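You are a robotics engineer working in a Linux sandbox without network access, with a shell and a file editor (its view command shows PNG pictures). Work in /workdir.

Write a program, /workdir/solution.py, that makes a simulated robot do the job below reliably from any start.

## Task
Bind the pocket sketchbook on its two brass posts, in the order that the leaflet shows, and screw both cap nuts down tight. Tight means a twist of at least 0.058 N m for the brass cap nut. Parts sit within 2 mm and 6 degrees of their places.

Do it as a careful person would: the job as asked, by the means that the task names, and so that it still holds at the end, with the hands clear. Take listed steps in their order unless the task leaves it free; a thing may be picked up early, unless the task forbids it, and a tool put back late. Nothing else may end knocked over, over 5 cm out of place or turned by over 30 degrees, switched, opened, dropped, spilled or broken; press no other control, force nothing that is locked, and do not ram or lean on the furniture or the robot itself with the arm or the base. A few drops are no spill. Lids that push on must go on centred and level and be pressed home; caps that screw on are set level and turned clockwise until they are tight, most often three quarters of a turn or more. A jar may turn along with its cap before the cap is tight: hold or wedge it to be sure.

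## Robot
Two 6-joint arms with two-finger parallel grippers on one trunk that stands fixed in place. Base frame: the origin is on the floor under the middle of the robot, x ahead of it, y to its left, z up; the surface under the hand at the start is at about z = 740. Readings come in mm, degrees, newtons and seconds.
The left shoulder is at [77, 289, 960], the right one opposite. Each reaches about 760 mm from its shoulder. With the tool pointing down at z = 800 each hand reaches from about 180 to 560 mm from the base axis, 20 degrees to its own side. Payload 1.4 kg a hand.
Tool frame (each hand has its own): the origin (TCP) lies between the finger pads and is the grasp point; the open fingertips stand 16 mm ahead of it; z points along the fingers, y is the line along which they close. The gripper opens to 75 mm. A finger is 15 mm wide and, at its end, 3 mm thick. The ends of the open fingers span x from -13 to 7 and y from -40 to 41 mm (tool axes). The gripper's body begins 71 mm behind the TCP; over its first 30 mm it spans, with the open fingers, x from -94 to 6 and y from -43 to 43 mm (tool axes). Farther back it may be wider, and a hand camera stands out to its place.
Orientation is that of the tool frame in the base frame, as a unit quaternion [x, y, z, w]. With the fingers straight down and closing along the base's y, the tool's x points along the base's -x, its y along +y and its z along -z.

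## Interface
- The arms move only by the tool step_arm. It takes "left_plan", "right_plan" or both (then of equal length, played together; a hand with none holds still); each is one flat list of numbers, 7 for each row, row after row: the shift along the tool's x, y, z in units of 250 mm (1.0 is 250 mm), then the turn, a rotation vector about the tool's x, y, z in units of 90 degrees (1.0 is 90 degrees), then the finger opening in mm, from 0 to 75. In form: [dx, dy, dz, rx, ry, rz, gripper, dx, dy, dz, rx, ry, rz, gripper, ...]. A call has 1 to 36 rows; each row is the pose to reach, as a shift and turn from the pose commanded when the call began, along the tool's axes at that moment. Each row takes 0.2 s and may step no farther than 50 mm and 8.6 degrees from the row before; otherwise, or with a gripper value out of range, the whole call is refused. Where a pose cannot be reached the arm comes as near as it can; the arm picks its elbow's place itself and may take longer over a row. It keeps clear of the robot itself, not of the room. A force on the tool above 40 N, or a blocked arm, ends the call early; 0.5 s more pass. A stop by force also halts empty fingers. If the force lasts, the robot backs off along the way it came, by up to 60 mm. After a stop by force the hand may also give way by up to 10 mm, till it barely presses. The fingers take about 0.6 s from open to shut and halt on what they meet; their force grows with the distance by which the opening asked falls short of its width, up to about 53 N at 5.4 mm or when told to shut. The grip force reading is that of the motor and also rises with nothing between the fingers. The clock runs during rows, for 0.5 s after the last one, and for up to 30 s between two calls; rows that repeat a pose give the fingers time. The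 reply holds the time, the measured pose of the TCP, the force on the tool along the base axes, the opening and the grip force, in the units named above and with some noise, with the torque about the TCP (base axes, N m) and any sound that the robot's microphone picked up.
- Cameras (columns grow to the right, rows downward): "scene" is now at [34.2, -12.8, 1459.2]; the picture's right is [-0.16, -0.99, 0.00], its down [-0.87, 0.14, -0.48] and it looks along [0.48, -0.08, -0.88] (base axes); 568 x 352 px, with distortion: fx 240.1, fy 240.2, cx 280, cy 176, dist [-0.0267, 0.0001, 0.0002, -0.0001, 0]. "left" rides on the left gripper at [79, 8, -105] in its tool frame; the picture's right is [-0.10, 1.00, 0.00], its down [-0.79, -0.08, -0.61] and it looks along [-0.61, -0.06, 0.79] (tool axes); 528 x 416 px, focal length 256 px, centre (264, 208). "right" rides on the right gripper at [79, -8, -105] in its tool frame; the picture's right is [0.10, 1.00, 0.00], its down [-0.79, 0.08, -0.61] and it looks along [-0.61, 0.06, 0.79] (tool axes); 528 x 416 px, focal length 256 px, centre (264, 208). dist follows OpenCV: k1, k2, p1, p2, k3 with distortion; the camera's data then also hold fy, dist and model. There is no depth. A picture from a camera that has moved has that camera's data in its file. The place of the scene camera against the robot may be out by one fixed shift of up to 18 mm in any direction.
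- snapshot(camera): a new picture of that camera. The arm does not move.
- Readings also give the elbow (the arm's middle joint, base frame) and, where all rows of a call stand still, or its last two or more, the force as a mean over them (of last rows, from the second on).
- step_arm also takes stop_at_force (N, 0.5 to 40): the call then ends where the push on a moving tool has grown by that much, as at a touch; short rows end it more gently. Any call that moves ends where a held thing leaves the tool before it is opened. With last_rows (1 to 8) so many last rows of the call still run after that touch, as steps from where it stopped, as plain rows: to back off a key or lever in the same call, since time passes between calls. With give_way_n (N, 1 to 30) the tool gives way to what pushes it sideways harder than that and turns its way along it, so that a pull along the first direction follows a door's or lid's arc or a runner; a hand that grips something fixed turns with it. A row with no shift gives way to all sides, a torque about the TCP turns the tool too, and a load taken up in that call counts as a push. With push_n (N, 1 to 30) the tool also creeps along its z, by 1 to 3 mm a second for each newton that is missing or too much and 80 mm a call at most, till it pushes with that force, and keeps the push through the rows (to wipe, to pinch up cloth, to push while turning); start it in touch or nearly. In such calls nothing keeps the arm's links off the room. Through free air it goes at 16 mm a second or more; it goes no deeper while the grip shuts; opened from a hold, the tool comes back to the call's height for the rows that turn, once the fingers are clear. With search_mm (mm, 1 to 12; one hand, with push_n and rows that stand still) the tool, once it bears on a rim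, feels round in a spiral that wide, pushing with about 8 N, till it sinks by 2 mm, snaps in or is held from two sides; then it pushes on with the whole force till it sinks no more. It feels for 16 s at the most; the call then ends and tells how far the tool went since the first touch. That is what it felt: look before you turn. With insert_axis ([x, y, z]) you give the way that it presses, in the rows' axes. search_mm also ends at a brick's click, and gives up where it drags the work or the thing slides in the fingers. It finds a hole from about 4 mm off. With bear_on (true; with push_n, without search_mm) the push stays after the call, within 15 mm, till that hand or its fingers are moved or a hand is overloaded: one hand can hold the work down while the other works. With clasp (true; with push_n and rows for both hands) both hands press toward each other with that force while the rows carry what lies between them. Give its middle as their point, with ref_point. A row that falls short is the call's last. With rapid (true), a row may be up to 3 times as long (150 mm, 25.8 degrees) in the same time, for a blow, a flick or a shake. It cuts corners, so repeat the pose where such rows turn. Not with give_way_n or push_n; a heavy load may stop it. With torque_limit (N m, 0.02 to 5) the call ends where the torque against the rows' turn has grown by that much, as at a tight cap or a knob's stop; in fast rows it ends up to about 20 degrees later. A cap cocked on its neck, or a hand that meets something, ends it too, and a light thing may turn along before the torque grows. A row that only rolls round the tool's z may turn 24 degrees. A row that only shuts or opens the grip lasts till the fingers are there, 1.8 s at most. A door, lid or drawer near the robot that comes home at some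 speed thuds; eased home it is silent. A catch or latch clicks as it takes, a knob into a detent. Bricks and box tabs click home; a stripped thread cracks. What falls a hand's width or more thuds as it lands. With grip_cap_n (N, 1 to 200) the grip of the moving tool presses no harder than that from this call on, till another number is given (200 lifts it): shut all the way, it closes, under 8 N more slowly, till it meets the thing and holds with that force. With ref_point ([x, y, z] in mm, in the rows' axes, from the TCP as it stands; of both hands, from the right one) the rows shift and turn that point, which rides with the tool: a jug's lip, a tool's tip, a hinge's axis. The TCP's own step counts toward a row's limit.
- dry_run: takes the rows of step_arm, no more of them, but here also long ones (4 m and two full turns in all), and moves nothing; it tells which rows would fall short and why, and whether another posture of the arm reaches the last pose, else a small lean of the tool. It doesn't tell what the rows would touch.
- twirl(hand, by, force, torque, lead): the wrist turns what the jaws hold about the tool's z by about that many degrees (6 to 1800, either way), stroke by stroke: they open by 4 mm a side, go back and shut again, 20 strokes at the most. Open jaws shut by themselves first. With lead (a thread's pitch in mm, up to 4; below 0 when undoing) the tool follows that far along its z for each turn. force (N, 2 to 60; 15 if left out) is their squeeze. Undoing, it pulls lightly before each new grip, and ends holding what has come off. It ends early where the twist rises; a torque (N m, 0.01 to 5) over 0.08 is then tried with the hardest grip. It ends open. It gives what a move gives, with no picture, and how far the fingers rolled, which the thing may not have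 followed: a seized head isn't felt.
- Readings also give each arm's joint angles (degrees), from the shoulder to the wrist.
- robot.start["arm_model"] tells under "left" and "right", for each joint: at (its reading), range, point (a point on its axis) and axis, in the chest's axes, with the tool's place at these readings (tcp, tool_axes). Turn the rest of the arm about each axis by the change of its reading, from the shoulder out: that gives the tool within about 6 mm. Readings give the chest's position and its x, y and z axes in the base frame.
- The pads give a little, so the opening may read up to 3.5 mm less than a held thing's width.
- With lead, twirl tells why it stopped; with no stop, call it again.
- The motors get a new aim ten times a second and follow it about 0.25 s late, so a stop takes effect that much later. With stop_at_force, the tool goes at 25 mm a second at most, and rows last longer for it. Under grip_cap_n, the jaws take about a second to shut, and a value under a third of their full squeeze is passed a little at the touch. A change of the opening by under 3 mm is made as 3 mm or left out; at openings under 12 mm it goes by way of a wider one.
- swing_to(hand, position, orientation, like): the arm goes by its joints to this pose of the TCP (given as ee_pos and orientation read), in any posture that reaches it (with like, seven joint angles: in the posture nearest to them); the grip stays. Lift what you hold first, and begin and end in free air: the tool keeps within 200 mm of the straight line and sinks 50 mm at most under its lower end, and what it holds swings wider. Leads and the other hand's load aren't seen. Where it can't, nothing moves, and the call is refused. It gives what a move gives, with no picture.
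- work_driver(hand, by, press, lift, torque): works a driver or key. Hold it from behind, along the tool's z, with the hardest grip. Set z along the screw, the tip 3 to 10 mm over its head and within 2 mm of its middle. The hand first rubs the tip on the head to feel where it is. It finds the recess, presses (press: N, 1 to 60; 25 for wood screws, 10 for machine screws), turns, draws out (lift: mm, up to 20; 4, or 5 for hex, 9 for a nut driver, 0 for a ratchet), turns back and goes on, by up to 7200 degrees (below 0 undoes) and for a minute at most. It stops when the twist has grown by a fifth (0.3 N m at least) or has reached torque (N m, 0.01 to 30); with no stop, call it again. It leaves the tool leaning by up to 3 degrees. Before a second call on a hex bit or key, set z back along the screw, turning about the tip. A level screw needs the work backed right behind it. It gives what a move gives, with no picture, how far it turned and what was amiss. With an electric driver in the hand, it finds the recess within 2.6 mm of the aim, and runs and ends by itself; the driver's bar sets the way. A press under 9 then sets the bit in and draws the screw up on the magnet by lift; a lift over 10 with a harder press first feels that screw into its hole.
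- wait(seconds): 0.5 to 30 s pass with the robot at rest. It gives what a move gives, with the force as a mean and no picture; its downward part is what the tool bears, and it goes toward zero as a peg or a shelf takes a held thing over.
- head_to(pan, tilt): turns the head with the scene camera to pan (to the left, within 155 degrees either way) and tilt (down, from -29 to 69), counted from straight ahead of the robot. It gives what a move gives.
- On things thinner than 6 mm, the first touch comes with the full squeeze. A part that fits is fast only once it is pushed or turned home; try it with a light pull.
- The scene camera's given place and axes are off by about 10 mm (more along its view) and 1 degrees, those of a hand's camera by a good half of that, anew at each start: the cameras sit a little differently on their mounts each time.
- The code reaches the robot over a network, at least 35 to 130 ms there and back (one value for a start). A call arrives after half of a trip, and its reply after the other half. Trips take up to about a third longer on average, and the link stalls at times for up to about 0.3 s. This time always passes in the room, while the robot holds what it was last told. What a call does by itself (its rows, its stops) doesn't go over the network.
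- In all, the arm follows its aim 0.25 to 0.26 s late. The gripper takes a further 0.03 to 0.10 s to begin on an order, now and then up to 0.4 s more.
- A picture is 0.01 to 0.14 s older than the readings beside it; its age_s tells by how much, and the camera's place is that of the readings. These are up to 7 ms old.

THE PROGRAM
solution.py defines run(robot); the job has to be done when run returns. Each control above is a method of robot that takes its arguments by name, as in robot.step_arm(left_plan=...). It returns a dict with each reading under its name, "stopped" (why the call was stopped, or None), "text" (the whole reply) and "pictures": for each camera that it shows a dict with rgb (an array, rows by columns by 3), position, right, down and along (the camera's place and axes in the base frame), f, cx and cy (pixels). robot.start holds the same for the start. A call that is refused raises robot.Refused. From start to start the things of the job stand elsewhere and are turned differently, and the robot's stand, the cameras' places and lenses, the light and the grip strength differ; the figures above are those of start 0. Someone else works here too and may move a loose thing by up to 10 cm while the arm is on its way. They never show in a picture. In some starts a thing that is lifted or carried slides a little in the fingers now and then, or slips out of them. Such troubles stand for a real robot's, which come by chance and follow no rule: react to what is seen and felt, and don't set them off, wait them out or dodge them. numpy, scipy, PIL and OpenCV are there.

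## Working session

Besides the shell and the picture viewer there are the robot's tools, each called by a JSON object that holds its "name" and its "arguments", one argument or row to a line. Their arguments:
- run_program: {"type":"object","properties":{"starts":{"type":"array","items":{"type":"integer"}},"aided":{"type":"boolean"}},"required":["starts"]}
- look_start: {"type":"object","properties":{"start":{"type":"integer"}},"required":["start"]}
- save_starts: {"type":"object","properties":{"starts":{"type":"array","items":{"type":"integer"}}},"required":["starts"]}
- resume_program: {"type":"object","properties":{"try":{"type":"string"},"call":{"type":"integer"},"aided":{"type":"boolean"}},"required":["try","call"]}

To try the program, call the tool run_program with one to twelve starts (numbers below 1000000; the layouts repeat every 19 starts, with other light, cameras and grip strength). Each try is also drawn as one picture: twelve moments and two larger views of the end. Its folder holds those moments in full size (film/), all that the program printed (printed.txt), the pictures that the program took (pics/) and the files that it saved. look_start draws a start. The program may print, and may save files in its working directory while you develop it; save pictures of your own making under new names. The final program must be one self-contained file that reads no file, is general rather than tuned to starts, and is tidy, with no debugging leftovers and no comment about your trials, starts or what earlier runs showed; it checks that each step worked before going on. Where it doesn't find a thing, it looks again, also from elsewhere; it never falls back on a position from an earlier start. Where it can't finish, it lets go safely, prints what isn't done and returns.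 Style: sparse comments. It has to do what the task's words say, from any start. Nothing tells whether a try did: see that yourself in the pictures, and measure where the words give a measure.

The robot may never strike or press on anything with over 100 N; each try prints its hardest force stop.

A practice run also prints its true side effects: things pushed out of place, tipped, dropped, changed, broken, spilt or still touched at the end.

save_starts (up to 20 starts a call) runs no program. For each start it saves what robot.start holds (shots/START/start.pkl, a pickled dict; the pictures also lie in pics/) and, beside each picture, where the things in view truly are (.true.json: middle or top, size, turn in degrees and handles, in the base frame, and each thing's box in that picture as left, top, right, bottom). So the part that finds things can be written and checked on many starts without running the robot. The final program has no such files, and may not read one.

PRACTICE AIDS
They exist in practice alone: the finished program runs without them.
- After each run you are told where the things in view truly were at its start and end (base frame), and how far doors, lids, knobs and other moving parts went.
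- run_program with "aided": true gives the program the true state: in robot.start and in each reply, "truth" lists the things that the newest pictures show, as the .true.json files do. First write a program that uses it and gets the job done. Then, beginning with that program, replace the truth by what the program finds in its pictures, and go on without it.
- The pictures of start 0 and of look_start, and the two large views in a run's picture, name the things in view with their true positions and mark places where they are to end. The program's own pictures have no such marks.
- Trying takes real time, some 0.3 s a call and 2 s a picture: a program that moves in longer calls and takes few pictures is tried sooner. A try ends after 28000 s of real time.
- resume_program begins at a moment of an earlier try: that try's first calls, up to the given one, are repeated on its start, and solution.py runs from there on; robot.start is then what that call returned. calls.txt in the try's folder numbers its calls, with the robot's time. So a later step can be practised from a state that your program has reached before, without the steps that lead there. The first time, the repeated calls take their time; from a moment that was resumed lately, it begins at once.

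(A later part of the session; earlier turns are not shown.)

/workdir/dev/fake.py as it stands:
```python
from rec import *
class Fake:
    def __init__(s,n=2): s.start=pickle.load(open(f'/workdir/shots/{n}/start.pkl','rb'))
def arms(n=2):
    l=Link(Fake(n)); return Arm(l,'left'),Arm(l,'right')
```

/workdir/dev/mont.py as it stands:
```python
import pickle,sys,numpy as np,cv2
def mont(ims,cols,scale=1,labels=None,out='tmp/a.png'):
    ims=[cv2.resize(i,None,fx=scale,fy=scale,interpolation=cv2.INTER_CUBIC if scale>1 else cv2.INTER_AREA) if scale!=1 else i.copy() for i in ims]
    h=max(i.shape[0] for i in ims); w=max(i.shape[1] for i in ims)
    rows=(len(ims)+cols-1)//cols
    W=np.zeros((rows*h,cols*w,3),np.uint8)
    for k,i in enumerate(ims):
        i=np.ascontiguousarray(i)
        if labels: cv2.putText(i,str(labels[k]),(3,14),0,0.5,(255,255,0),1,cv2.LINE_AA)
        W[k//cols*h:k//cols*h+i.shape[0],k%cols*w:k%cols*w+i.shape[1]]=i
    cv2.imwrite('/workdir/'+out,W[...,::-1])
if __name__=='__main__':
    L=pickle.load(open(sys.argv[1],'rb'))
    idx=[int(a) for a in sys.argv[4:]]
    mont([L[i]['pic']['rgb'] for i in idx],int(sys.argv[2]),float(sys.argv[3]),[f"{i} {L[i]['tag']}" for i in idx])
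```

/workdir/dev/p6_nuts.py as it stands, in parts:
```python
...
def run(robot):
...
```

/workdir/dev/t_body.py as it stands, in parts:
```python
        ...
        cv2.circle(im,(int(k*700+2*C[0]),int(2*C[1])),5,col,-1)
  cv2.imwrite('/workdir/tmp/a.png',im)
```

{"name": "run_program", "arguments": {
  "starts": [0,1,2,3,4,5,6,7,8,9,10,13]
}}

```text
start 0: the program ran to its end; ended at 1774 s after 755 calls; force stops 0; side effects: none; picture: runs/042_start0/film.png
truly, at the start (base frame, mm): sketchbook back middle [506.0, -27.0, 762.0], turned 121.0 degrees; black page block middle [481.0, -415.0, 759.0], turned 0.0 degrees; orange divider middle [495.0, 270.0, 756.0], turned 2.0 degrees; kraft page block middle [487.0, 354.0, 759.0], turned 2.0 degrees; pink divider middle [486.0, -330.0, 756.0], turned 0.0 degrees; white page block middle [484.0, -245.0, 759.0], turned 180.0 degrees; painted cover middle [494.0, 185.0, 757.0], turned 2.0 degrees; brass cap nut middle [300.0, 167.0, 748.0], turned -88.0 degrees; brass cap nut middle [372.0, -216.0, 752.0], turned -91.0 degrees; cover board middle [461.0, 269.0, 747.0], turned -88.0 degrees; pages board middle [452.0, -330.0, 747.0], turned -90.0 degrees
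truly, at the end (base frame, mm): sketchbook back middle [418.0, 19.0, 762.0], turned 10.0 degrees; black page block middle [471.0, -129.0, 747.0], turned 11.0 degrees; orange divider middle [495.0, 270.0, 756.0], turned 2.0 degrees; kraft page block middle [487.0, 354.0, 759.0], turned 2.0 degrees; pink divider middle [455.0, -132.0, 741.0], turned 11.0 degrees; white page block middle [484.0, -245.0, 759.0], turned -180.0 degrees; painted cover middle [494.0, 185.0, 757.0], turned 2.0 degrees; brass cap nut middle [300.0, 167.0, 748.0], turned -88.0 degrees; brass cap nut middle [372.0, -216.0, 752.0], turned -91.0 degrees; pages board middle [452.0, -330.0, 747.0], turned -90.0 degrees; cover board middle [461.0, 269.0, 747.0], turned -88.0 degrees
Taking a new look, as DROPPED back.
Taking a new look, as DROPPED black page block.
Taking a new look, as the book is not where it was.
Taking a new look, as the book is not where it was.
Taking a new look, as the book is not where it was.
Taking a new look, as the book is not where it was.
Taking a new look, as the book is not where it was.
Taking a new look, as the black page block does not go on.
Taking a new look, as the book is not where it was.
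Taking a new look, as the book is not where it was.
Taking a new look, as the book is not where it was.
Not done: the black page block is not on the posts; the orange divider is not on the posts; the kraft page block is not on the posts; the pink divider is not on the posts; the white page block is not on the posts; the painted cover is not on the posts; 2 of the 2 nuts not tight.

start 1: the program ran to its end; ended at 1763 s after 720 calls; force stops 2, the hardest at 48 N; side effects: none; picture: runs/042_start1/film.png
truly, at the start (base frame, mm): sketchbook back middle [520.0, -113.0, 762.0], turned 154.0 degrees; black page block middle [481.0, -465.0, 759.0], turned 0.0 degrees; orange divider middle [498.0, 201.0, 756.0], turned 5.0 degrees; kraft page block middle [485.0, 285.0, 759.0], turned 5.0 degrees; pink divider middle [486.0, -380.0, 756.0], turned 0.0 degrees; white page block middle [484.0, -295.0, 759.0], turned 180.0 degrees; painted cover middle [502.0, 116.0, 757.0], turned 5.0 degrees; brass cap nut middle [296.0, 160.0, 746.0], turned -167.0 degrees; brass cap nut middle [403.0, -242.0, 746.0], turned -95.0 degrees; pages board middle [452.0, -380.0, 747.0], turned -90.0 degrees; cover board middle [464.0, 198.0, 747.0], turned -85.0 degrees
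truly, at the end (base frame, mm): sketchbook back middle [423.0, 37.0, 762.0], turned 8.0 degrees; black page block middle [423.0, 38.0, 748.0], turned 8.0 degrees; orange divider middle [428.0, 37.0, 753.0], turned 7.0 degrees; kraft page block middle [453.0, 89.0, 763.0], turned 7.0 degrees; pink divider middle [492.0, -390.0, 756.0], turned 3.0 degrees; white page block middle [485.0, -306.0, 759.0], turned -177.0 degrees; painted cover middle [502.0, 123.0, 757.0], turned 8.0 degrees; brass cap nut middle [296.0, 160.0, 746.0], turned -167.0 degrees; brass cap nut middle [403.0, -242.0, 746.0], turned -95.0 degrees; pages board middle [458.0, -392.0, 747.0], turned -87.0 degrees; cover board middle [464.0, 198.0, 747.0], turned -85.0 degrees
Taking a new look, as DROPPED back.
Taking a new look, as DROPPED black page block.
Taking a new look, as DROPPED orange divider.
Taking a new look, as the fingers missed the orange divider.
Taking a new look, as the right arm does not reach its goal.
Taking a new look, as DROPPED kraft page block.
Taking a new look, as the right arm does not reach its goal.
Taking a new look, as the fingers missed the kraft page block.
Taking a new look, as the kraft page block is not where it was.
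Taking a new look, as the fingers missed the kraft page block.
Taking a new look, as the kraft page block is not where it was.
Taking a new look, as the kraft page block is not where it was.
Not done: the kraft page block is not on the posts; the pink divider is not on the posts; the white page block is not on the posts; the painted cover is not on the posts; 2 of the 2 nuts not tight.

start 2: the program ran to its end; ended at 868 s after 423 calls; force stops 0; side effects: none; picture: runs/042_start2/film.png
truly, at the start (base frame, mm): sketchbook back middle [397.0, 15.0, 762.0], turned 14.0 degrees; black page block middle [481.0, -365.0, 759.0], turned 0.0 degrees; orange divider middle [481.0, 310.0, 756.0], turned 9.0 degrees; kraft page block middle [462.0, 393.0, 759.0], turned 9.0 degrees; pink divider middle [486.0, -280.0, 756.0], turned 0.0 degrees; white page block middle [484.0, -195.0, 759.0], turned 180.0 degrees; painted cover middle [491.0, 226.0, 757.0], turned 9.0 degrees; brass cap nut middle [370.0, 283.0, 752.0], turned 169.0 degrees; brass cap nut middle [352.0, -369.0, 752.0], turned -145.0 degrees; pages board middle [452.0, -280.0, 747.0], turned -90.0 degrees; cover board middle [448.0, 305.0, 747.0], turned -81.0 degrees
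truly, at the end (base frame, mm): sketchbook back middle [396.0, 13.0, 762.0], turned 14.0 degrees; black page block middle [394.0, 13.0, 748.0], turned 14.0 degrees; orange divider middle [399.0, 15.0, 753.0], turned 14.0 degrees; kraft page block middle [394.0, 12.0, 759.0], turned 14.0 degrees; pink divider middle [400.0, 13.0, 764.0], turned 13.0 degrees; white page block middle [395.0, 10.0, 769.0], turned 12.0 degrees; painted cover middle [395.0, 12.0, 775.0], turned 14.0 degrees; brass cap nut middle [370.0, 283.0, 752.0], turned 169.0 degrees; brass cap nut middle [348.0, -370.0, 752.0], turned -145.0 degrees; cover board middle [448.0, 305.0, 747.0], turned -81.0 degrees; pages board middle [447.0, -281.0, 747.0], turned -90.0 degrees
Taking a new look, as the right arm was stopped: stopped in row 4 (right hand): the held thing left the tool; the commanded pose is now the measured one.
Taking a new look, as DROPPED orange divider.
Taking a new look, as DROPPED kraft page block.
Taking a new look, as DROPPED pink divider.
Taking a new look, as DROPPED white page block.
Taking a new look, as DROPPED painted cover.
Not done: 2 of the 2 nuts not tight.

start 3: the program ran to its end; ended at 1730 s after 803 calls; force stops 0; side effects: none; picture: runs/042_start3/film.png
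truly, at the start (base frame, mm): sketchbook back middle [354.0, 16.0, 762.0], turned -97.0 degrees; black page block middle [381.0, -415.0, 759.0], turned 0.0 degrees; orange divider middle [410.0, 274.0, 756.0], turned -3.0 degrees; kraft page block middle [409.0, 359.0, 759.0], turned -3.0 degrees; pink divider middle [386.0, -330.0, 756.0], turned 0.0 degrees; white page block middle [384.0, -245.0, 759.0], turned 180.0 degrees; painted cover middle [401.0, 189.0, 757.0], turned -3.0 degrees; brass cap nut middle [225.0, 163.0, 752.0], turned 101.0 degrees; brass cap nut middle [245.0, -250.0, 752.0], turned -121.0 degrees; pages board middle [352.0, -330.0, 747.0], turned -90.0 degrees; cover board middle [376.0, 275.0, 747.0], turned -93.0 degrees; binding leaflet middle [681.0, 42.0, 873.0], turned -86.0 degrees
truly, at the end (base frame, mm): sketchbook back middle [420.0, 15.0, 762.0], turned 9.0 degrees; black page block middle [419.0, 15.0, 748.0], turned 9.0 degrees; orange divider middle [424.0, 16.0, 753.0], turned 9.0 degrees; kraft page block middle [418.0, 16.0, 759.0], turned 9.0 degrees; pink divider middle [424.0, 15.0, 764.0], turned 9.0 degrees; white page block middle [353.0, -122.0, 744.0], turned -138.0 degrees; painted cover middle [405.0, 198.0, 757.0], turned -2.0 degrees; brass cap nut middle [225.0, 164.0, 752.0], turned 101.0 degrees; brass cap nut middle [245.0, -250.0, 752.0], turned -121.0 degrees; pages board middle [352.0, -330.0, 747.0], turned -90.0 degrees; cover board middle [376.0, 276.0, 747.0], turned -93.0 degrees
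Taking a new look, as DROPPED black page block.
Taking a new look, as DROPPED orange divider.
Taking a new look, as the fingers missed the orange divider.
Taking a new look, as the fingers missed the orange divider.
Taking a new look, as DROPPED kraft page block.
Taking a new look, as DROPPED pink divider.
Taking a new look, as the left arm does not reach its goal.
Taking a new look, as the book is not where it was.
Taking a new look, as the book is not where it was.
Taking a new look, as the book is not where it was.
Taking a new look, as the book is not where it was.
Taking a new look, as the book is not where it was.
Taking a new look, as the book is not where it was.
Taking a new look, as the left arm does not reach its goal.
Taking a new look, as the left arm does not reach its goal.
Taking a new look, as the left arm does not reach its goal.
Taking a new look, as the left arm does not reach its goal.
Taking a new look, as the left arm does not reach its goal.
Taking a new look, as the white page block is not where it was.
Taking a new look, as DROPPED white page block.
Not done: the white page block is not on the posts; the painted cover is not on the posts; 2 of the 2 nuts not tight.

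start 4: the program ran to its end; ended at 1758 s after 770 calls; force stops 1, the hardest at 41 N; side effects: none; picture: runs/042_start4/film.png
truly, at the start (base frame, mm): sketchbook back middle [476.0, 36.0, 762.0], turned 174.0 degrees; black page block middle [431.0, -365.0, 759.0], turned 0.0 degrees; orange divider middle [452.0, 285.0, 756.0], turned 8.0 degrees; kraft page block middle [435.0, 368.0, 759.0], turned 8.0 degrees; pink divider middle [436.0, -280.0, 756.0], turned 0.0 degrees; white page block middle [434.0, -195.0, 759.0], turned -180.0 degrees; painted cover middle [459.0, 200.0, 757.0], turned 8.0 degrees; brass cap nut middle [311.0, 159.0, 752.0], turned -22.0 degrees; brass cap nut middle [318.0, -376.0, 752.0], turned -60.0 degrees; cover board middle [418.0, 280.0, 747.0], turned -82.0 degrees; pages board middle [402.0, -280.0, 747.0], turned -90.0 degrees
truly, at the end (base frame, mm): sketchbook back middle [435.0, -17.0, 762.0], turned 5.0 degrees; black page block middle [434.0, -17.0, 748.0], turned 5.0 degrees; orange divider middle [439.0, -17.0, 753.0], turned 5.0 degrees; kraft page block middle [433.0, -17.0, 759.0], turned 5.0 degrees; pink divider middle [483.0, -267.0, 757.0], turned 0.0 degrees; white page block middle [439.0, -184.0, 759.0], turned -174.0 degrees; painted cover middle [459.0, 203.0, 757.0], turned 5.0 degrees; brass cap nut middle [322.0, -374.0, 752.0], turned -60.0 degrees; pages board middle [406.0, -277.0, 747.0], turned -90.0 degrees; cover board middle [418.0, 280.0, 747.0], turned -82.0 degrees
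Taking a new look, as DROPPED back.
Taking a new look, as DROPPED black page block.
Taking a new look, as the right arm does not reach its goal.
Taking a new look, as the right arm does not reach its goal.
Taking a new look, as the right arm does not reach its goal.
Taking a new look, as the fingers missed the black page block.
Taking a new look, as the right arm does not reach its goal.
Taking a new look, as the right arm does not reach its goal.
Taking a new look, as the right arm does not reach its goal.
Taking a new look, as the right arm does not reach its goal.
Taking a new look, as the black page block cannot be reached.
Taking a new look, as the black page block cannot be reached.
Taking a new look, as the black page block does not sit right in the fingers.
Taking a new look, as DROPPED orange divider.
Taking a new look, as the orange divider cannot be reached.
Taking a new look, as the orange divider cannot be reached.
Taking a new look, as DROPPED kraft page block.
Not done: the pink divider is not on the posts; the white page block is not on the posts; the painted cover is not on the posts; 2 of the 2 nuts not tight.

start 5: the program ran to its end; ended at 1694 s after 825 calls; force stops 0; side effects: none; picture: runs/042_start5/film.png
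truly, at the start (base frame, mm): sketchbook back middle [430.0, 43.0, 762.0], turned 55.0 degrees; black page block middle [381.0, -365.0, 759.0], turned 0.0 degrees; orange divider middle [398.0, 320.0, 756.0], turned 2.0 degrees; kraft page block middle [389.0, 404.0, 759.0], turned 2.0 degrees; pink divider middle [386.0, -280.0, 756.0], turned 0.0 degrees; white page block middle [384.0, -195.0, 759.0], turned 180.0 degrees; painted cover middle [397.0, 234.0, 757.0], turned 2.0 degrees; brass cap nut middle [292.0, 366.0, 752.0], turned 4.0 degrees; brass cap nut middle [271.0, -242.0, 752.0], turned 124.0 degrees; cover board middle [364.0, 318.0, 747.0], turned -88.0 degrees; pages board middle [352.0, -280.0, 747.0], turned -90.0 degrees; binding leaflet middle [674.0, 63.0, 873.0], turned -84.0 degrees
truly, at the end (base frame, mm): sketchbook back middle [435.0, 6.0, 762.0], turned 10.0 degrees; black page block middle [434.0, 5.0, 748.0], turned 10.0 degrees; orange divider middle [439.0, 7.0, 753.0], turned 10.0 degrees; kraft page block middle [434.0, 5.0, 759.0], turned 10.0 degrees; pink divider middle [439.0, 6.0, 764.0], turned 10.0 degrees; white page block middle [434.0, 5.0, 769.0], turned 9.0 degrees; painted cover middle [435.0, 7.0, 775.0], turned 11.0 degrees; brass cap nut middle [292.0, 366.0, 752.0], turned 4.0 degrees; brass cap nut middle [271.0, -242.0, 752.0], turned 124.0 degrees; cover board middle [364.0, 318.0, 747.0], turned -88.0 degrees; pages board middle [352.0, -280.0, 747.0], turned -90.0 degrees
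Taking a new look, as DROPPED black page block.
Taking a new look, as the black page block is not where it was.
Taking a new look, as DROPPED orange divider.
Taking a new look, as the fingers missed the orange divider.
Taking a new look, as DROPPED kraft page block.
Taking a new look, as DROPPED pink divider.
Taking a new look, as the left arm does not reach its goal.
Taking a new look, as the right arm does not reach its goal.
Taking a new look, as the right arm does not reach its goal.
Taking a new look, as the left arm does not reach its goal.
Taking a new look, as the right arm does not reach its goal.
Taking a new look, as DROPPED white page block.
Taking a new look, as DROPPED painted cover.
Taking a new look, as the left arm does not reach its goal.
Taking a new look, as the right arm does not reach its goal.
Taking a new look, as the left arm does not reach its goal.
Not done: 2 of the 2 nuts not tight.

start 6: the program ran to its end; ended at 1733 s after 726 calls; force stops 2, the hardest at 41 N; side effects: none; picture: runs/042_start6/film.png
truly, at the start (base frame, mm): sketchbook back middle [530.0, 15.0, 762.0], turned -122.0 degrees; black page block middle [531.0, -365.0, 759.0], turned 0.0 degrees; orange divider middle [511.0, 292.0, 756.0], turned 0.0 degrees; kraft page block middle [506.0, 377.0, 759.0], turned 0.0 degrees; pink divider middle [536.0, -280.0, 756.0], turned 0.0 degrees; white page block middle [534.0, -195.0, 759.0], turned -180.0 degrees; painted cover middle [506.0, 207.0, 757.0], turned 0.0 degrees; brass cap nut middle [397.0, 342.0, 752.0], turned 98.0 degrees; brass cap nut middle [414.0, -149.0, 749.0], turned 148.0 degrees; cover board middle [477.0, 292.0, 747.0], turned -90.0 degrees; pages board middle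 [502.0, -280.0, 747.0], turned -90.0 degrees
truly, at the end (base frame, mm): sketchbook back middle [417.0, 26.0, 762.0], turned 10.0 degrees; black page block middle [415.0, 26.0, 748.0], turned 10.0 degrees; orange divider middle [421.0, 26.0, 753.0], turned 9.0 degrees; kraft page block middle [415.0, 27.0, 759.0], turned 10.0 degrees; pink divider middle [432.0, 22.0, 774.0], turned 11.0 degrees; white page block middle [534.0, -195.0, 759.0], turned -180.0 degrees; painted cover middle [509.0, 207.0, 757.0], turned 0.0 degrees; brass cap nut middle [400.0, 341.0, 752.0], turned 98.0 degrees; brass cap nut middle [414.0, -149.0, 749.0], turned 148.0 degrees; cover board middle [479.0, 292.0, 747.0], turned -90.0 degrees; pages board middle [502.0, -280.0, 747.0], turned -90.0 degrees
Taking a new look, as DROPPED back.
Taking a new look, as DROPPED black page block.
Taking a new look, as the left arm was stopped: stopped in row 6 (left hand): the held thing left the tool; the commanded pose is now the measured one.
Taking a new look, as DROPPED orange divider.
Taking a new look, as the left arm was stopped: stopped in row 5 (left hand): the held thing left the tool; the commanded pose is now the measured one.
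Taking a new look, as DROPPED kraft page block.
Taking a new look, as DROPPED pink divider.
Taking a new look, as the book is not where it was.
Taking a new look, as the book is not where it was.
Taking a new look, as the book is not where it was.
Taking a new look, as the book is not where it was.
Taking a new look, as the book is not where it was.
Taking a new look, as the book is not where it was.
Taking a new look, as the book is not where it was.
Taking a new look, as the book is not where it was.
Taking a new look, as the book is not where it was.
Taking a new look, as the fingers missed the back.
Taking a new look, as the book is not where it was.
Taking a new look, as the book is not where it was.
Taking a new look, as the book is not where it was.
Taking a new look, as the book is not where it was.
Not done: the pink divider is not on the posts; the white page block is not on the posts; the painted cover is not on the posts; 2 of the 2 nuts not tight.

start 7: the program ran to its end; ended at 1725 s after 775 calls; force stops 0; side effects: none; picture: runs/042_start7/film.png
truly, at the start (base frame, mm): sketchbook back middle [484.0, 18.0, 762.0], turned -40.0 degrees; black page block middle [431.0, -365.0, 759.0], turned 0.0 degrees; orange divider middle [425.0, 306.0, 756.0], turned -5.0 degrees; kraft page block middle [427.0, 391.0, 759.0], turned -5.0 degrees; pink divider middle [436.0, -280.0, 756.0], turned 0.0 degrees; white page block middle [434.0, -195.0, 759.0], turned 180.0 degrees; painted cover middle [414.0, 222.0, 757.0], turned -5.0 degrees; brass cap nut middle [310.0, 209.0, 752.0], turned -125.0 degrees; brass cap nut middle [296.0, -283.0, 752.0], turned 34.0 degrees; cover board middle [391.0, 309.0, 747.0], turned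 -95.0 degrees; pages board middle [402.0, -280.0, 747.0], turned -90.0 degrees
truly, at the end (base frame, mm): sketchbook back middle [413.0, 22.0, 762.0], turned 12.0 degrees; black page block middle [412.0, 20.0, 748.0], turned 11.0 degrees; orange divider middle [418.0, 21.0, 753.0], turned 11.0 degrees; kraft page block middle [412.0, 22.0, 759.0], turned 12.0 degrees; pink divider middle [418.0, 22.0, 764.0], turned 12.0 degrees; white page block middle [412.0, 20.0, 770.0], turned 11.0 degrees; painted cover middle [432.0, 146.0, 745.0], turned 1.0 degrees; brass cap nut middle [310.0, 209.0, 752.0], turned -125.0 degrees; brass cap nut middle [296.0, -283.0, 752.0], turned 34.0 degrees; cover board middle [391.0, 309.0, 747.0], turned -95.0 degrees; pages board middle [402.0, -280.0, 747.0], turned -90.0 degrees
Taking a new look, as DROPPED back.
Taking a new look, as DROPPED black page block.
Taking a new look, as DROPPED orange divider.
Taking a new look, as DROPPED kraft page block.
Taking a new look, as DROPPED pink divider.
Taking a new look, as the book is not where it was.
Taking a new look, as the book is not where it was.
Taking a new look, as the book is not where it was.
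Taking a new look, as the book is not where it was.
Taking a new look, as the book is not where it was.
Taking a new look, as the book is not where it was.
Taking a new look, as the fingers missed the white page block.
Taking a new look, as DROPPED white page block.
Taking a new look, as the left arm does not reach its goal.
Taking a new look, as DROPPED painted cover.
Not done: the painted cover is not on the posts; 2 of the 2 nuts not tight.

start 8: the program ran to its end; ended at 1705 s after 790 calls; force stops 0; side effects: none; picture: runs/042_start8/film.png
truly, at the start (base frame, mm): sketchbook back middle [524.0, 37.0, 762.0], turned 24.0 degrees; black page block middle [531.0, -365.0, 759.0], turned 0.0 degrees; orange divider middle [521.0, 306.0, 756.0], turned -2.0 degrees; kraft page block middle [519.0, 391.0, 759.0], turned -2.0 degrees; pink divider middle [536.0, -280.0, 756.0], turned 0.0 degrees; white page block middle [534.0, -195.0, 759.0], turned 180.0 degrees; painted cover middle [514.0, 221.0, 757.0], turned -2.0 degrees; brass cap nut middle [408.0, 250.0, 752.0], turned -15.0 degrees; brass cap nut middle [534.0, -474.0, 746.0], turned 126.0 degrees; cover board middle [487.0, 307.0, 747.0], turned -92.0 degrees; pages board middle [502.0, -280.0, 747.0], turned -90.0 degrees
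truly, at the end (base frame, mm): sketchbook back middle [423.0, 31.0, 762.0], turned 9.0 degrees; black page block middle [421.0, 31.0, 748.0], turned 8.0 degrees; orange divider middle [433.0, -48.0, 745.0], turned 10.0 degrees; kraft page block middle [519.0, 391.0, 759.0], turned -2.0 degrees; pink divider middle [536.0, -280.0, 756.0], turned 0.0 degrees; white page block middle [534.0, -195.0, 759.0], turned -180.0 degrees; painted cover middle [435.0, -50.0, 742.0], turned 7.0 degrees; brass cap nut middle [408.0, 250.0, 752.0], turned -15.0 degrees; brass cap nut middle [534.0, -474.0, 746.0], turned 126.0 degrees; cover board middle [487.0, 307.0, 747.0], turned -92.0 degrees; pages board middle [502.0, -280.0, 747.0], turned -90.0 degrees
Taking a new look, as DROPPED back.
Taking a new look, as DROPPED black page block.
Taking a new look, as the right arm was stopped: stopped in row 8 (right hand): the held thing left the tool; the commanded pose is now the measured one.
Taking a new look, as DROPPED orange divider.
Taking a new look, as the orange divider does not go on.
Taking a new look, as the orange divider does not sit right in the fingers.
Taking a new look, as the orange divider does not go on.
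Taking a new look, as the orange divider does not sit right in the fingers.
Taking a new look, as the orange divider does not go on.
Not done: the orange divider is not on the posts; the kraft page block is not on the posts; the pink divider is not on the posts; the white page block is not on the posts; the painted cover is not on the posts; 2 of the 2 nuts not tight.

start 9: the program ran to its end; ended at 1718 s after 760 calls; force stops 0; side effects: none; picture: runs/042_start9/film.png
truly, at the start (base frame, mm): sketchbook back middle [469.0, 50.0, 762.0], turned 15.0 degrees; black page block middle [431.0, -315.0, 759.0], turned 0.0 degrees; orange divider middle [445.0, 365.0, 756.0], turned -2.0 degrees; kraft page block middle [443.0, 450.0, 759.0], turned -2.0 degrees; pink divider middle [436.0, -230.0, 756.0], turned 0.0 degrees; white page block middle [434.0, -145.0, 759.0], turned 180.0 degrees; painted cover middle [438.0, 280.0, 757.0], turned -2.0 degrees; brass cap nut middle [281.0, 200.0, 746.0], turned -50.0 degrees; brass cap nut middle [305.0, -387.0, 746.0], turned 127.0 degrees; pages board middle [402.0, -230.0, 747.0], turned -90.0 degrees; cover board middle [411.0, 366.0, 747.0], turned -92.0 degrees
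truly, at the end (base frame, mm): sketchbook back middle [443.0, 32.0, 762.0], turned 13.0 degrees; black page block middle [441.0, 31.0, 748.0], turned 13.0 degrees; orange divider middle [447.0, 33.0, 753.0], turned 12.0 degrees; kraft page block middle [441.0, 32.0, 759.0], turned 13.0 degrees; pink divider middle [479.0, -81.0, 741.0], turned -1.0 degrees; white page block middle [454.0, -120.0, 756.0], turned 179.0 degrees; painted cover middle [403.0, 90.0, 742.0], turned 15.0 degrees; brass cap nut middle [281.0, 200.0, 746.0], turned -50.0 degrees; brass cap nut middle [305.0, -387.0, 746.0], turned 127.0 degrees; cover board middle [411.0, 366.0, 747.0], turned -92.0 degrees; pages board middle [403.0, -233.0, 747.0], turned -90.0 degrees
Taking a new look, as DROPPED back.
Taking a new look, as DROPPED black page block.
Taking a new look, as the fingers missed the black page block.
Taking a new look, as DROPPED orange divider.
Taking a new look, as the book is not where it was.
Taking a new look, as DROPPED kraft page block.
Taking a new look, as DROPPED pink divider.
Taking a new look, as the fingers missed the pink divider.
Taking a new look, as the fingers missed the pink divider.
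Taking a new look, as the fingers missed the pink divider.
Taking a new look, as the pink divider is not where it was.
Taking a new look, as the pink divider is not where it was.
Taking a new look, as the pink divider is not where it was.
Taking a new look, as the pink divider is not where it was.
Taking a new look, as the pink divider is not where it was.
Taking a new look, as the right arm does not reach its goal.
Taking a new look, as the pink divider is not where it was.
Taking a new look, as the pink divider is not where it was.
Taking a new look, as the right arm does not reach its goal.
Taking a new look, as the pink divider is not where it was.
Taking a new look, as the pink divider is not where it was.
Not done: the pink divider is not on the posts; the white page block is not on the posts; the painted cover is not on the posts; 2 of the 2 nuts not tight.

start 10: the program ran to its end; ended at 1383 s after 629 calls; force stops 0; side effects: none; picture: runs/042_start10/film.png
truly, at the start (base frame, mm): sketchbook back middle [366.0, 22.0, 762.0], turned -31.0 degrees; black page block middle [381.0, -365.0, 759.0], turned 0.0 degrees; orange divider middle [417.0, 282.0, 756.0], turned -2.0 degrees; kraft page block middle [415.0, 367.0, 759.0], turned -2.0 degrees; pink divider middle [386.0, -280.0, 756.0], turned 0.0 degrees; white page block middle [384.0, -195.0, 759.0], turned 180.0 degrees; painted cover middle [409.0, 197.0, 757.0], turned -2.0 degrees; brass cap nut middle [225.0, 266.0, 749.0], turned 144.0 degrees; brass cap nut middle [256.0, -357.0, 752.0], turned -33.0 degrees; cover board middle [383.0, 283.0, 747.0], turned -92.0 degrees; pages board middle [352.0, -280.0, 747.0], turned -90.0 degrees; binding leaflet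 middle [682.0, 26.0, 873.0], turned -98.0 degrees
truly, at the end (base frame, mm): sketchbook back middle [411.0, 5.0, 762.0], turned 7.0 degrees; black page block middle [409.0, 5.0, 748.0], turned 6.0 degrees; orange divider middle [415.0, 5.0, 753.0], turned 6.0 degrees; kraft page block middle [409.0, 5.0, 759.0], turned 6.0 degrees; pink divider middle [415.0, 5.0, 764.0], turned 7.0 degrees; white page block middle [410.0, 3.0, 769.0], turned 5.0 degrees; painted cover middle [411.0, 4.0, 775.0], turned 6.0 degrees; brass cap nut middle [225.0, 266.0, 749.0], turned 144.0 degrees; brass cap nut middle [256.0, -357.0, 752.0], turned -33.0 degrees; pages board middle [352.0, -280.0, 747.0], turned -90.0 degrees; cover board middle [383.0, 283.0, 747.0], turned -92.0 degrees
Taking a new look, as DROPPED black page block.
Taking a new look, as DROPPED orange divider.
Taking a new look, as the book is not where it was.
Taking a new look, as the book is not where it was.
Taking a new look, as the book is not where it was.
Taking a new look, as DROPPED kraft page block.
Taking a new look, as DROPPED pink divider.
Taking a new look, as DROPPED white page block.
Taking a new look, as DROPPED painted cover.
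Not done: 2 of the 2 nuts not tight.

start 13: the program ran to its end; ended at 1528 s after 713 calls; force stops 0; side effects: none; picture: runs/042_start13/film.png
truly, at the start (base frame, mm): sketchbook back middle [455.0, -66.0, 762.0], turned 16.0 degrees; black page block middle [531.0, -365.0, 759.0], turned 0.0 degrees; orange divider middle [532.0, 301.0, 756.0], turned 12.0 degrees; kraft page block middle [509.0, 383.0, 759.0], turned 12.0 degrees; pink divider middle [536.0, -280.0, 756.0], turned 0.0 degrees; white page block middle [534.0, -195.0, 759.0], turned 180.0 degrees; painted cover middle [545.0, 217.0, 757.0], turned 12.0 degrees; brass cap nut middle [406.0, 164.0, 752.0], turned -98.0 degrees; brass cap nut middle [571.0, -438.0, 746.0], turned -101.0 degrees; pages board middle [502.0, -280.0, 747.0], turned -90.0 degrees; cover board middle [499.0, 294.0, 747.0], turned -78.0 degrees
truly, at the end (base frame, mm): sketchbook back middle [436.0, -8.0, 762.0], turned 11.0 degrees; black page block middle [435.0, -8.0, 748.0], turned 11.0 degrees; orange divider middle [440.0, -9.0, 753.0], turned 10.0 degrees; kraft page block middle [435.0, -10.0, 759.0], turned 10.0 degrees; pink divider middle [440.0, -9.0, 764.0], turned 10.0 degrees; white page block middle [435.0, -11.0, 769.0], turned 9.0 degrees; painted cover middle [436.0, -11.0, 775.0], turned 9.0 degrees; brass cap nut middle [406.0, 164.0, 752.0], turned -98.0 degrees; brass cap nut middle [571.0, -438.0, 746.0], turned -101.0 degrees; pages board middle [502.0, -280.0, 747.0], turned -90.0 degrees; cover board middle [499.0, 294.0, 747.0], turned -78.0 degrees
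Taking a new look, as DROPPED back.
Taking a new look, as DROPPED black page block.
Taking a new look, as DROPPED orange divider.
Taking a new look, as DROPPED kraft page block.
Taking a new look, as DROPPED pink divider.
Taking a new look, as the fingers missed the pink divider.
Taking a new look, as DROPPED white page block.
Taking a new look, as DROPPED painted cover.
Not done: 2 of the 2 nuts not tight.
```

```bash
cd /workdir; for f in runs/03[4-9]*/log.txt runs/04[0-2]*/log.txt; do grep -A2 "HALT.*left the tool" $f | grep -vE "TROUBLE|^--" | sed -E 's/.*row ([0-9]+).*/row \1/; s/^p[0-9]+ c[0-9]+ //; s/ < (stack_next|next_step|work)//g' | paste - - | sed "s|^|${f:5:11} |"; done; for s in 0 8; do echo "== $s"; grep -E "DROP|TROUBLE|  found|relocate|width|see " runs/042_start$s/log.txt | cut -c1-150 | grep -v "TROUBLE DROP" | awk '/DROP (black|orange)/{c++} c' | head -$((s?60:24)) | tail -24; done
```

```text
034_start12 row 8	go < pick
034_start6/ row 5	go < travel < lower < thread
034_start6/ row 7	go < travel < lower < thread
035_start16 row 19	go < travel < set_down < relocate
035_start16 row 8	go < pick
037_start38 row 7	go < rise < travel < set_down < relocate
039_start43 row 6	go < pick < relocate
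039_start50 row 5	go < rise < travel < lowerings < <genexpr> < thread
039_start50 row 5	go < rise < travel < lowerings < <genexpr> < thread
039_start52 row 6	go < rise < travel < lowerings < <genexpr> < thread
039_start53 row 8	go < pick < relocate
039_start57 row 6	go < rise < travel < lowerings < <genexpr> < thread
040_start78 row 8	go < travel < lowerings < <genexpr> < thread
040_start78 row 7	go < pick
040_start78 row 8	go < pick < relocate
040_start78 row 8	go < pick
040_start78 row 8	go < pick
040_start82 row 8	go < pick < relocate
040_start82 row 9	go < pick < relocate
042_start2/ row 4	go < rise < _drop_travel < lowerings < <genexpr> < thread
042_start6/ row 6	go < rise < travel < _drop_travel < lowerings < <genexpr> < thread
042_start6/ row 5	go < travel < _drop_travel < lowerings < <genexpr> < thread
042_start8/ row 8	go < pick
== 0
p28 c83 DROP black page block 0.2 [ 441.24 -340.79  827.18]
p36 c109   found back [415.  16. 745.] 1.44
p36 c109   found white page block [ 489. -255.  763.] 1.39
p36 c109   found black page block [ 508. -339.  766.] 0.85
p36 c109   found orange divider [489. 270. 758.] 1.36
p36 c109   found painted cover [492. 181. 758.] 1.31
p36 c109   found kraft page block [488. 354. 762.] 1.16
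p46 c131   found painted cover [493. 181. 758.] 1.41
p46 c131   found black page block [ 510. -341.  765.] 1.39
p46 c131   found white page block [ 487. -254.  763.] 1.43
p46 c131   found back [417.  16. 743.] 1.46
p46 c131   found orange divider [491. 271. 756.] 1.42
p46 c131   found kraft page block [488. 356. 761.] 1.34
p47 c133 see black page block 0.98 0.9 [-1.26  2.85  2.56  0.23  0.01  0.17]
p48 c135 see black page block 0.97 0.82 [ 0.24  0.27  0.96  0.03 -0.15 -0.06]
p48 c135 width 53.3 29.3
p50 c143 TROUBLE the book is not where it was
p59 c168   found back [414.  16. 745.] 1.42
p59 c168   found black page block [442. -60. 753.] 1.45
p59 c168   found white page block [ 489. -255.  763.] 1.36
p59 c168   found orange divider [490. 269. 757.] 1.37
p59 c168   found painted cover [492. 181. 758.] 1.26
p59 c168   found kraft page block [488. 354. 762.] 1.16
p69 c190   found black page block [447. -60. 750.] 1.47
== 8
p101 c265 see black page block 0.98 0.87 [ 1.04 -0.09  1.17  0.23 -0.14  0.03]
p102 c269 see orange divider 1.0 0.96 [-1.56 -8.26 -1.5   0.28 -0.66 -0.03]
p103 c271 see orange divider 1.0 1.1 [-0.75 -1.06 -0.77  0.2  -0.19  0.  ]
p103 c271 width 53.1 28.3
p104 c276 DROP orange divider 0.26 [445.52 220.52 822.95]
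p112 c300   found black page block [419.   4. 757.] 1.39
p112 c300   found pink divider [ 534. -316.  760.] 1.39
p112 c300   found white page block [ 534. -232.  766.] 1.32
p112 c300   found orange divider [517. 231. 761.] 0.9
p112 c300   found kraft page block [520. 392. 763.] 0.95
p122 c322   found pink divider [ 532. -321.  758.] 1.44
p122 c322   found black page block [422.  -6. 758.] 1.42
p122 c322   found orange divider [507. 215. 761.] 1.41
p122 c322   found white page block [ 533. -237.  763.] 1.4
p122 c322   found kraft page block [520. 397. 763.] 1.29
p123 c324 see orange divider 0.99 0.86 [ 5.83  7.34  3.47  0.02 -0.13  0.12]
p124 c327 see orange divider 0.99 0.99 [ 0.34  0.03  2.7  -0.04 -0.11 -0.03]
p124 c327 width 56.1 28.9
p146 c380 TROUBLE the orange divider does not go on
p155 c409   found black page block [420.   4. 757.] 1.37
p155 c409   found orange divider [431. -77. 748.] 1.44
p155 c409   found pink divider [ 533. -316.  760.] 1.39
p155 c409   found white page block [ 534. -231.  765.] 1.36
p155 c409   found kraft page block [519. 393. 762.] 0.95
```

```bash
cd /workdir; for s in 4 5; do echo "== $s"; grep -E "DROP |TROUBLE|HALT|relocate [a-z]|width|see |down| < " runs/042_start$s/log.txt | grep -v "TROUBLE DROP\|_drop_travel" | sed -E 's/ < (stack_next|next_step|work)//g' | cut -c1-170 | awk -v s=$s '(s==4 && /DROP black/) || (s==5 && /DROP pink/){c++} c' | head -26; done
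```

```text
== 4
p28 c87 DROP black page block 0.41 [ 401.96 -216.63  831.18]
p37 c114 see black page block 0.82 0.48 [-1.79  9.45  3.65 -3.05 -0.33 -1.63]
p38 c120 see black page block 0.81 0.42 [-3.44 -2.97  7.07  1.58  2.77  1.32]
p38 c120 TROUBLE the right arm does not reach its goal
p38 c120 go < pick
p47 c147 see black page block 0.75 0.16 [-5.22  9.61  8.73 -2.55  0.07 -1.28]
p48 c153 see black page block 0.83 0.15 [ 140.75   -3.19   -1.71   -6.7    16.33 -178.97]
p48 c153 relocate black page block 10.15 right 70.0 [  9.42  -0.   179.75] to [ 295.  -307.5  754. ] 90.0
p49 c157 see black page block 0.82 0.11 [138.26  -5.01 -10.12   1.75 -23.33 177.94]
p50 c160 see black page block 0.88 0.51 [ 2.24 -5.26  2.42  5.95 -1.09  0.87]
p51 c164 see black page block 0.79 0.64 [ 0.69  2.36  1.31 -0.15  0.39 -0.33]
p51 c164 TROUBLE the right arm does not reach its goal
p51 c164 go < pick
p60 c190 see black page block 0.82 0.43 [-0.68  9.74  4.91 -2.29  0.19 -1.92]
p61 c196 see black page block 0.78 0.58 [-1.96 -2.74  2.88  1.26  0.94  1.17]
p61 c196 TROUBLE the right arm does not reach its goal
p61 c196 go < pick
p69 c220 relocate black page block 6.32 right 135.0 [  0. -14.   0.] to [392.5 -75.  748. ] 0.0
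p70 c224 see black page block 0.87 0.65 [-0.54  9.08  1.85 -0.93  2.72 -1.24]
p71 c228 see black page block 0.7 0.05 [-1.52 -1.4   6.06  1.71  1.35  0.36]
p71 c228 down [ -2.93   0.05 -13.31   0.41  -0.3    1.08] [-5.3, -3.0, 5.7]
p71 c228 down 10 [-4.83  0.46 -8.47  0.06 -0.6   0.18] [-2.4, -1.9, 6.0] 63.8 35.5
p71 c228 down 4 [-5.7  -0.3  -6.53  0.03 -0.85 -0.14] [-2.4, -3.2, 5.8] 57.7 35.5
p71 c228 width 0.0 18.9
p71 c228 TROUBLE the fingers missed the black page block
p71 c228 pick < relocate
== 5
p100 c297 DROP pink divider 0.84 [370.83 -50.9  835.27]
p109 c325 see pink divider 0.98 1.13 [ 2.35  2.47  1.93 -0.17 -0.38 -0.72]
p110 c328 see pink divider 0.99 1.07 [ 0.48 -0.02  0.73 -0.18 -0.25  0.09]
p110 c328 TROUBLE the left arm does not reach its goal
p110 c328 go < pick
p119 c353 see pink divider 0.99 1.13 [-2.9   1.77  0.73  0.34  0.32  0.19]
p120 c355 see pink divider 0.98 1.13 [ 0.63 -0.94 -0.23  0.2   0.23 -0.25]
p120 c355 TROUBLE the right arm does not reach its goal
p120 c355 go < pick
p129 c381 see pink divider 0.98 1.12 [-2.26  2.47  0.12 -0.02 -0.13  0.13]
p130 c383 see pink divider 1.0 1.14 [ 0.63 -1.6  -0.48 -0.01  0.01 -0.26]
p130 c383 TROUBLE the right arm does not reach its goal
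p130 c383 go < pick
p139 c409 see pink divider 1.0 1.13 [ 0.16  1.67  1.05 -0.15 -0.6  -0.64]
p140 c411 see pink divider 1.0 1.13 [ 2.18  1.3   0.   -0.09 -0.24  0.24]
p140 c411 TROUBLE the left arm does not reach its goal
p140 c411 go < pick
p148 c434 relocate pink divider 9.6 right 70.0 [ 0. -6.  0.] to [303.09 -33.43 743.  ] 110.0
p149 c436 see pink divider 1.0 0.89 [-2.48  0.63  0.12  0.53  0.45  0.28]
p150 c438 see pink divider 1.0 1.01 [ 0.53 -0.74 -0.06  0.57  0.19 -0.26]
p150 c438 TROUBLE the right arm does not reach its goal
p150 c438 go < pick < relocate
p158 c461 relocate pink divider 9.89 left 50.0 [ 0. -6.  0.] to [295.    7.5 743. ] -90.0
p159 c464 see pink divider 1.0 1.07 [ 0.52  3.29  0.39 -0.07 -0.01 -0.5 ]
p160 c466 see pink divider 1.0 0.8 [ 1.18  1.22 -0.45  0.01 -0.02  0.3 ]
p160 c466 down [ -1.92  -1.75 -11.99   0.4   -0.34  -0.07] [-0.1, -0.1, 4.1]
```

```bash
cd /workdir; cat > dev/rec2.py <<'E'
import sys,subprocess,cv2,numpy as np
# usage: rec2.py cols run:idx ...
cols=int(sys.argv[1]); T=[]
for a in sys.argv[2:]:
    r,i=a.split(':')
    subprocess.run(['python3','dev/rec.py',r,'1','1',i]); im=cv2.imread('tmp/a.png')[:330]
    im=cv2.resize(im,None,fx=.75,fy=.75,interpolation=cv2.INTER_AREA); cv2.putText(im,r[4:],(50,14),0,.5,(0,255,255),1); T.append(im)
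while len(T)%cols: T.append(0*T[0])
cv2.imwrite('tmp/a.png',np.vstack([np.hstack(T[k:k+cols]) for k in range(0,len(T),cols)]))
E
for s in 1 6 9 3 7 10; do echo "== $s"; grep -E "DROP |TROUBLE" runs/042_start$s/log.txt | grep -v "TROUBLE DROP" | sed -E 's/ c[0-9]+ (TROUBLE the )?/ /; s/ (page block|divider)//; s/ is not where it was/ NW/; s/arm does not reach its goal/NR/; s/ \[.*//' | tr '\n' ';'; echo; done
```

```text
== 1
p12 DROP back 0.44;p33 DROP black 0.96;p63 DROP orange 0.64;p73 fingers missed the orange;p83 right NR;p116 DROP kraft 0.77;p137 right NR;p161 fingers missed the kraft;p184 kraft NW;p207 fingers missed the kraft;p217 kraft NW;p237 kraft NW;
== 6
p12 DROP back 0.11;p33 DROP black 0.91;p44 left arm was stopped: stopped in row 6 (left hand): the held thing left the tool; the commanded pose is now the measured one;p63 DROP orange 0.45;p74 left arm was stopped: stopped in row 5 (left hand): the held thing left the tool; the commanded pose is now the measured one;p97 DROP kraft 0.67;p118 DROP pink 0.98;p127 book NW;p136 book NW;p145 book NW;p154 book NW;p163 book NW;p172 book NW;p182 book NW;p201 book NW;p210 book NW;p220 fingers missed the back;p229 book NW;p238 book NW;p247 book NW;p256 book NW;
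== 9
p12 DROP back 0.45;p23 DROP black 0.64;p33 fingers missed the black;p53 DROP orange 0.27;p75 book NW;p110 DROP kraft 0.34;p129 DROP pink 0.54;p139 fingers missed the pink;p149 fingers missed the pink;p159 fingers missed the pink;p168 pink NW;p177 pink NW;p186 pink NW;p195 pink NW;p204 pink NW;p213 right NR;p222 pink NW;p231 pink NW;p242 right NR;p251 pink NW;p260 pink NW;
== 3
p17 DROP black 0.41;p37 DROP orange 0.8;p47 fingers missed the orange;p57 fingers missed the orange;p81 DROP kraft 0.36;p100 DROP pink 0.3;p109 left NR;p121 book NW;p134 book NW;p147 book NW;p160 book NW;p173 book NW;p186 book NW;p196 left NR;p205 left NR;p214 left NR;p223 left NR;p232 left NR;p251 white NW;p262 DROP white 0.33;
== 7
p12 DROP back 0.53;p28 DROP black 0.9;p48 DROP orange 0.85;p74 DROP kraft 0.7;p94 DROP pink 0.3;p106 book NW;p119 book NW;p132 book NW;p155 book NW;p168 book NW;p183 book NW;p209 fingers missed the white;p220 DROP white 0.87;p230 left NR;p252 DROP painted cover 0.41;
== 10
p17 DROP black 0.94;p47 DROP orange 0.92;p66 book NW;p85 book NW;p104 book NW;p137 DROP kraft 0.23;p158 DROP pink 0.21;p181 DROP white 0.94;p209 DROP painted cover 0.55;
```

```bash
cd /workdir; python3 dev/rec2.py 3 042_start4:38 042_start5:110 042_start6:127 042_start1:137 042_start1:184 042_start9:139 042_start9:168 042_start3:121 042_start3:196 042_start7:106 042_start10:66 042_start9:75
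```

```text
(no output)
```

View /workdir/tmp/a.png

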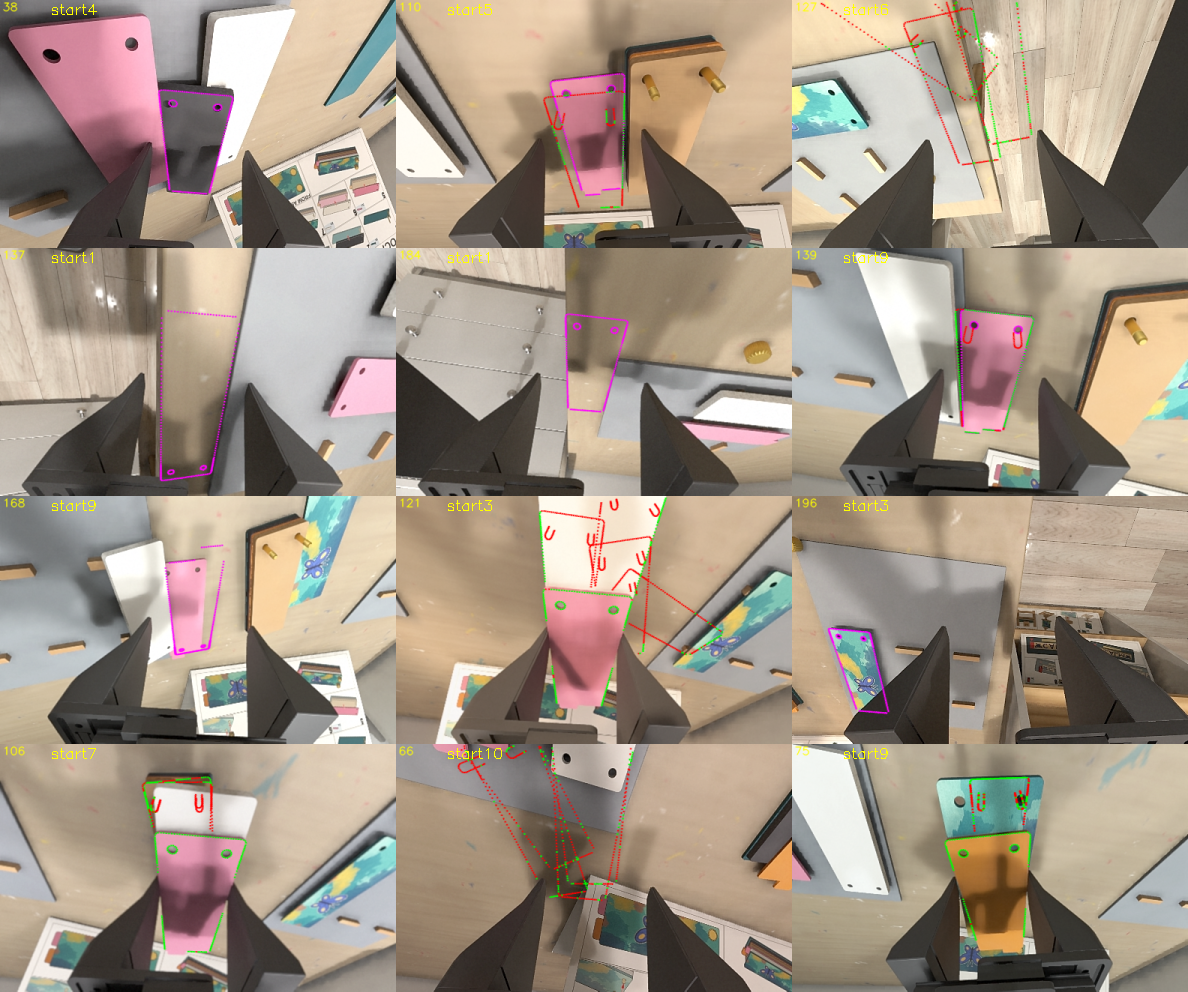

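```bash
cd /workdir
cat dev/t_table.py; sed -n '/DROP kraft/,$p' runs/042_start1/log.txt | grep -E "DROP |TROUBLE|found (kraft|orange)|see |down|HALT" | cut -c1-140 | head -22; sed -n '/DROP pink/,$p' runs/042_start6/log.txt | grep -E "DROP |found (kraft|pink)" | head -9;  sed -n '/DROP orange/,$p' runs/042_start10/log.txt | grep -E "DROP |found (black|orange)|see " | head -9 | cut -c1-140
```

```text
from fake import *
import json,time,builtins
import p4_table,p3_arm
def truth(n): return json.load(open(f'/workdir/shots/{n%19}/pics/000_scene.true.json'))['things']
def survey(run,n,idx=(1,2,3,4,9,8,7,6)):
    R=load(run); A=dict(zip(('left','right'),arms(n%19))); T=Table(); keep=[]
    for i in idx:
        v=mkview(R[i]); a=A[R[i]['side']]; a.eye=v.eye; v.pose=a.corrected(v.tool)@a.eye; T.absorb(a,v); keep.append(v)
    ok=T.resolve(); T.resolve_nuts(); return T,A,ok
if __name__=='__main__':
  for n in map(int,sys.argv[2:]):
    t0=time.time(); T,A,ok=survey(f'{sys.argv[1]}_start{n}',n); tr={t['name']:t for t in truth(n)}
    print("==",n,[p.name for p in ok],round(time.time()-t0),[t['centre'][:2] for t in truth(n) if 'nut' in t['name']])
    for p,W in T.places.items():
        t=tr.get('sketchbook back' if p is BACK else p.name)
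        if t: print('   ',p.name[:5],(apply(W,(p.mid+5.5*(p in (ORANGE,PINK)),0,0))-t['centre'])[:2].round(),round(wrap(yaw_of(W)-t['yaw'])),end='')
    print()
    pickle.dump((T.places and {p.name:W for p,W in T.places.items()},T.nuts,T.boards,T.ribs,T.known),open(f'/workdir/tmp/tab{n}.pkl','wb'))
p116 c350 DROP kraft page block 0.77 [385.05  80.29 834.86]
p116 c350 TROUBLE DROPPED kraft page block
p124 c375   found orange divider [419.  28. 756.] 1.11
p134 c397   found orange divider [419.  28. 756.] 1.39
p134 c397   found kraft page block [ 267. -448.  752.] 0.59
p135 c400 see kraft page block 0.81 0.14 [ 47.11  -4.1   -9.05 -32.47  -1.35   0.17]
p136 c403 see kraft page block 0.73 0.08 [  2.17   0.45 -26.83  -0.13   0.49   0.38]
p137 c405 see kraft page block 0.66 0.23 [-29.37  -3.12   9.39  13.9   -1.3    0.71]
p137 c405 TROUBLE the right arm does not reach its goal
p145 c428   found orange divider [418.  28. 755.] 0.99
p145 c428   found kraft page block [267. 202. 756.] 0.48
p155 c450   found orange divider [418.  28. 755.] 1.39
p155 c450   found kraft page block [267. 202. 756.] 0.73
p156 c452 see kraft page block 0.85 0.31 [ 126.4    14.85    3.81    0.83   -1.53 -179.41]
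p156 c452   HALT row 12 (row 12: the arm would meet the robot's body; short by 3.0 mm and 6.0 degrees) [75. 75.] [75. 75.]
p157 c457 see kraft page block 0.75 0.18 [ 6.75  4.68  0.92 14.38 -0.42 -1.26]
p158 c459 see kraft page block 0.95 0.02 [-53.43  -8.31 -11.16  -5.32  -2.35   2.82]
p159 c463 see kraft page block 0.63 0.07 [ 153.96    7.49    9.96    3.23   15.46 -176.02]
p160 c466 see kraft page block 0.63 0.02 [-11.16  13.28  -6.43   5.25  -6.32   0.5 ]
p161 c468 see kraft page block 0.63 0.35 [  2.31   2.19  -1.14 -15.33   8.52   0.58]
p161 c468 down [ -1.34   0.3  -18.04  -0.55   0.75  -1.31] [0.6, 4.8, 30.9]
p161 c468   HALT stopped in row 7 (left hand): the force on the tool passed its limit at 42 N (the readings are from after the stop); the co
p118 c368 DROP pink divider 0.98 [355.86  -4.   831.5 ]
p126 c392   found pink divider [424.   7. 777.] 0.98
p126 c392   found kraft page block [288. 218. 771.] 0.48
p135 c413   found pink divider [424.   7. 777.] 1.41
p135 c413   found kraft page block [293. 227. 759.] 0.7
p144 c434   found pink divider [423.   9. 778.] 1.4
p144 c434   found kraft page block [288. 216. 773.] 0.68
p153 c455   found pink divider [424.   7. 777.] 1.4
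p153 c455   found kraft page block [289. 213. 769.] 0.69
p47 c135 DROP orange divider 0.92 [357.68  26.94 833.76]
p55 c160   found orange divider [424.  39. 757.] 0.97
p65 c182   found orange divider [424.  34. 755.] 1.47
p65 c182   found black page block [ 452. -179.  738.] 0.37
p66 c184 find_book < see < pick < relocate < stack_next < next_step < work
p74 c202   found orange divider [424.  39. 757.] 1.38
p84 c224   found orange divider [424.  33. 755.] 1.44
p85 c226 find_book < see < pick < relocate < stack_next < next_step < work
p93 c244   found orange divider [423.  39. 757.] 1.37
```

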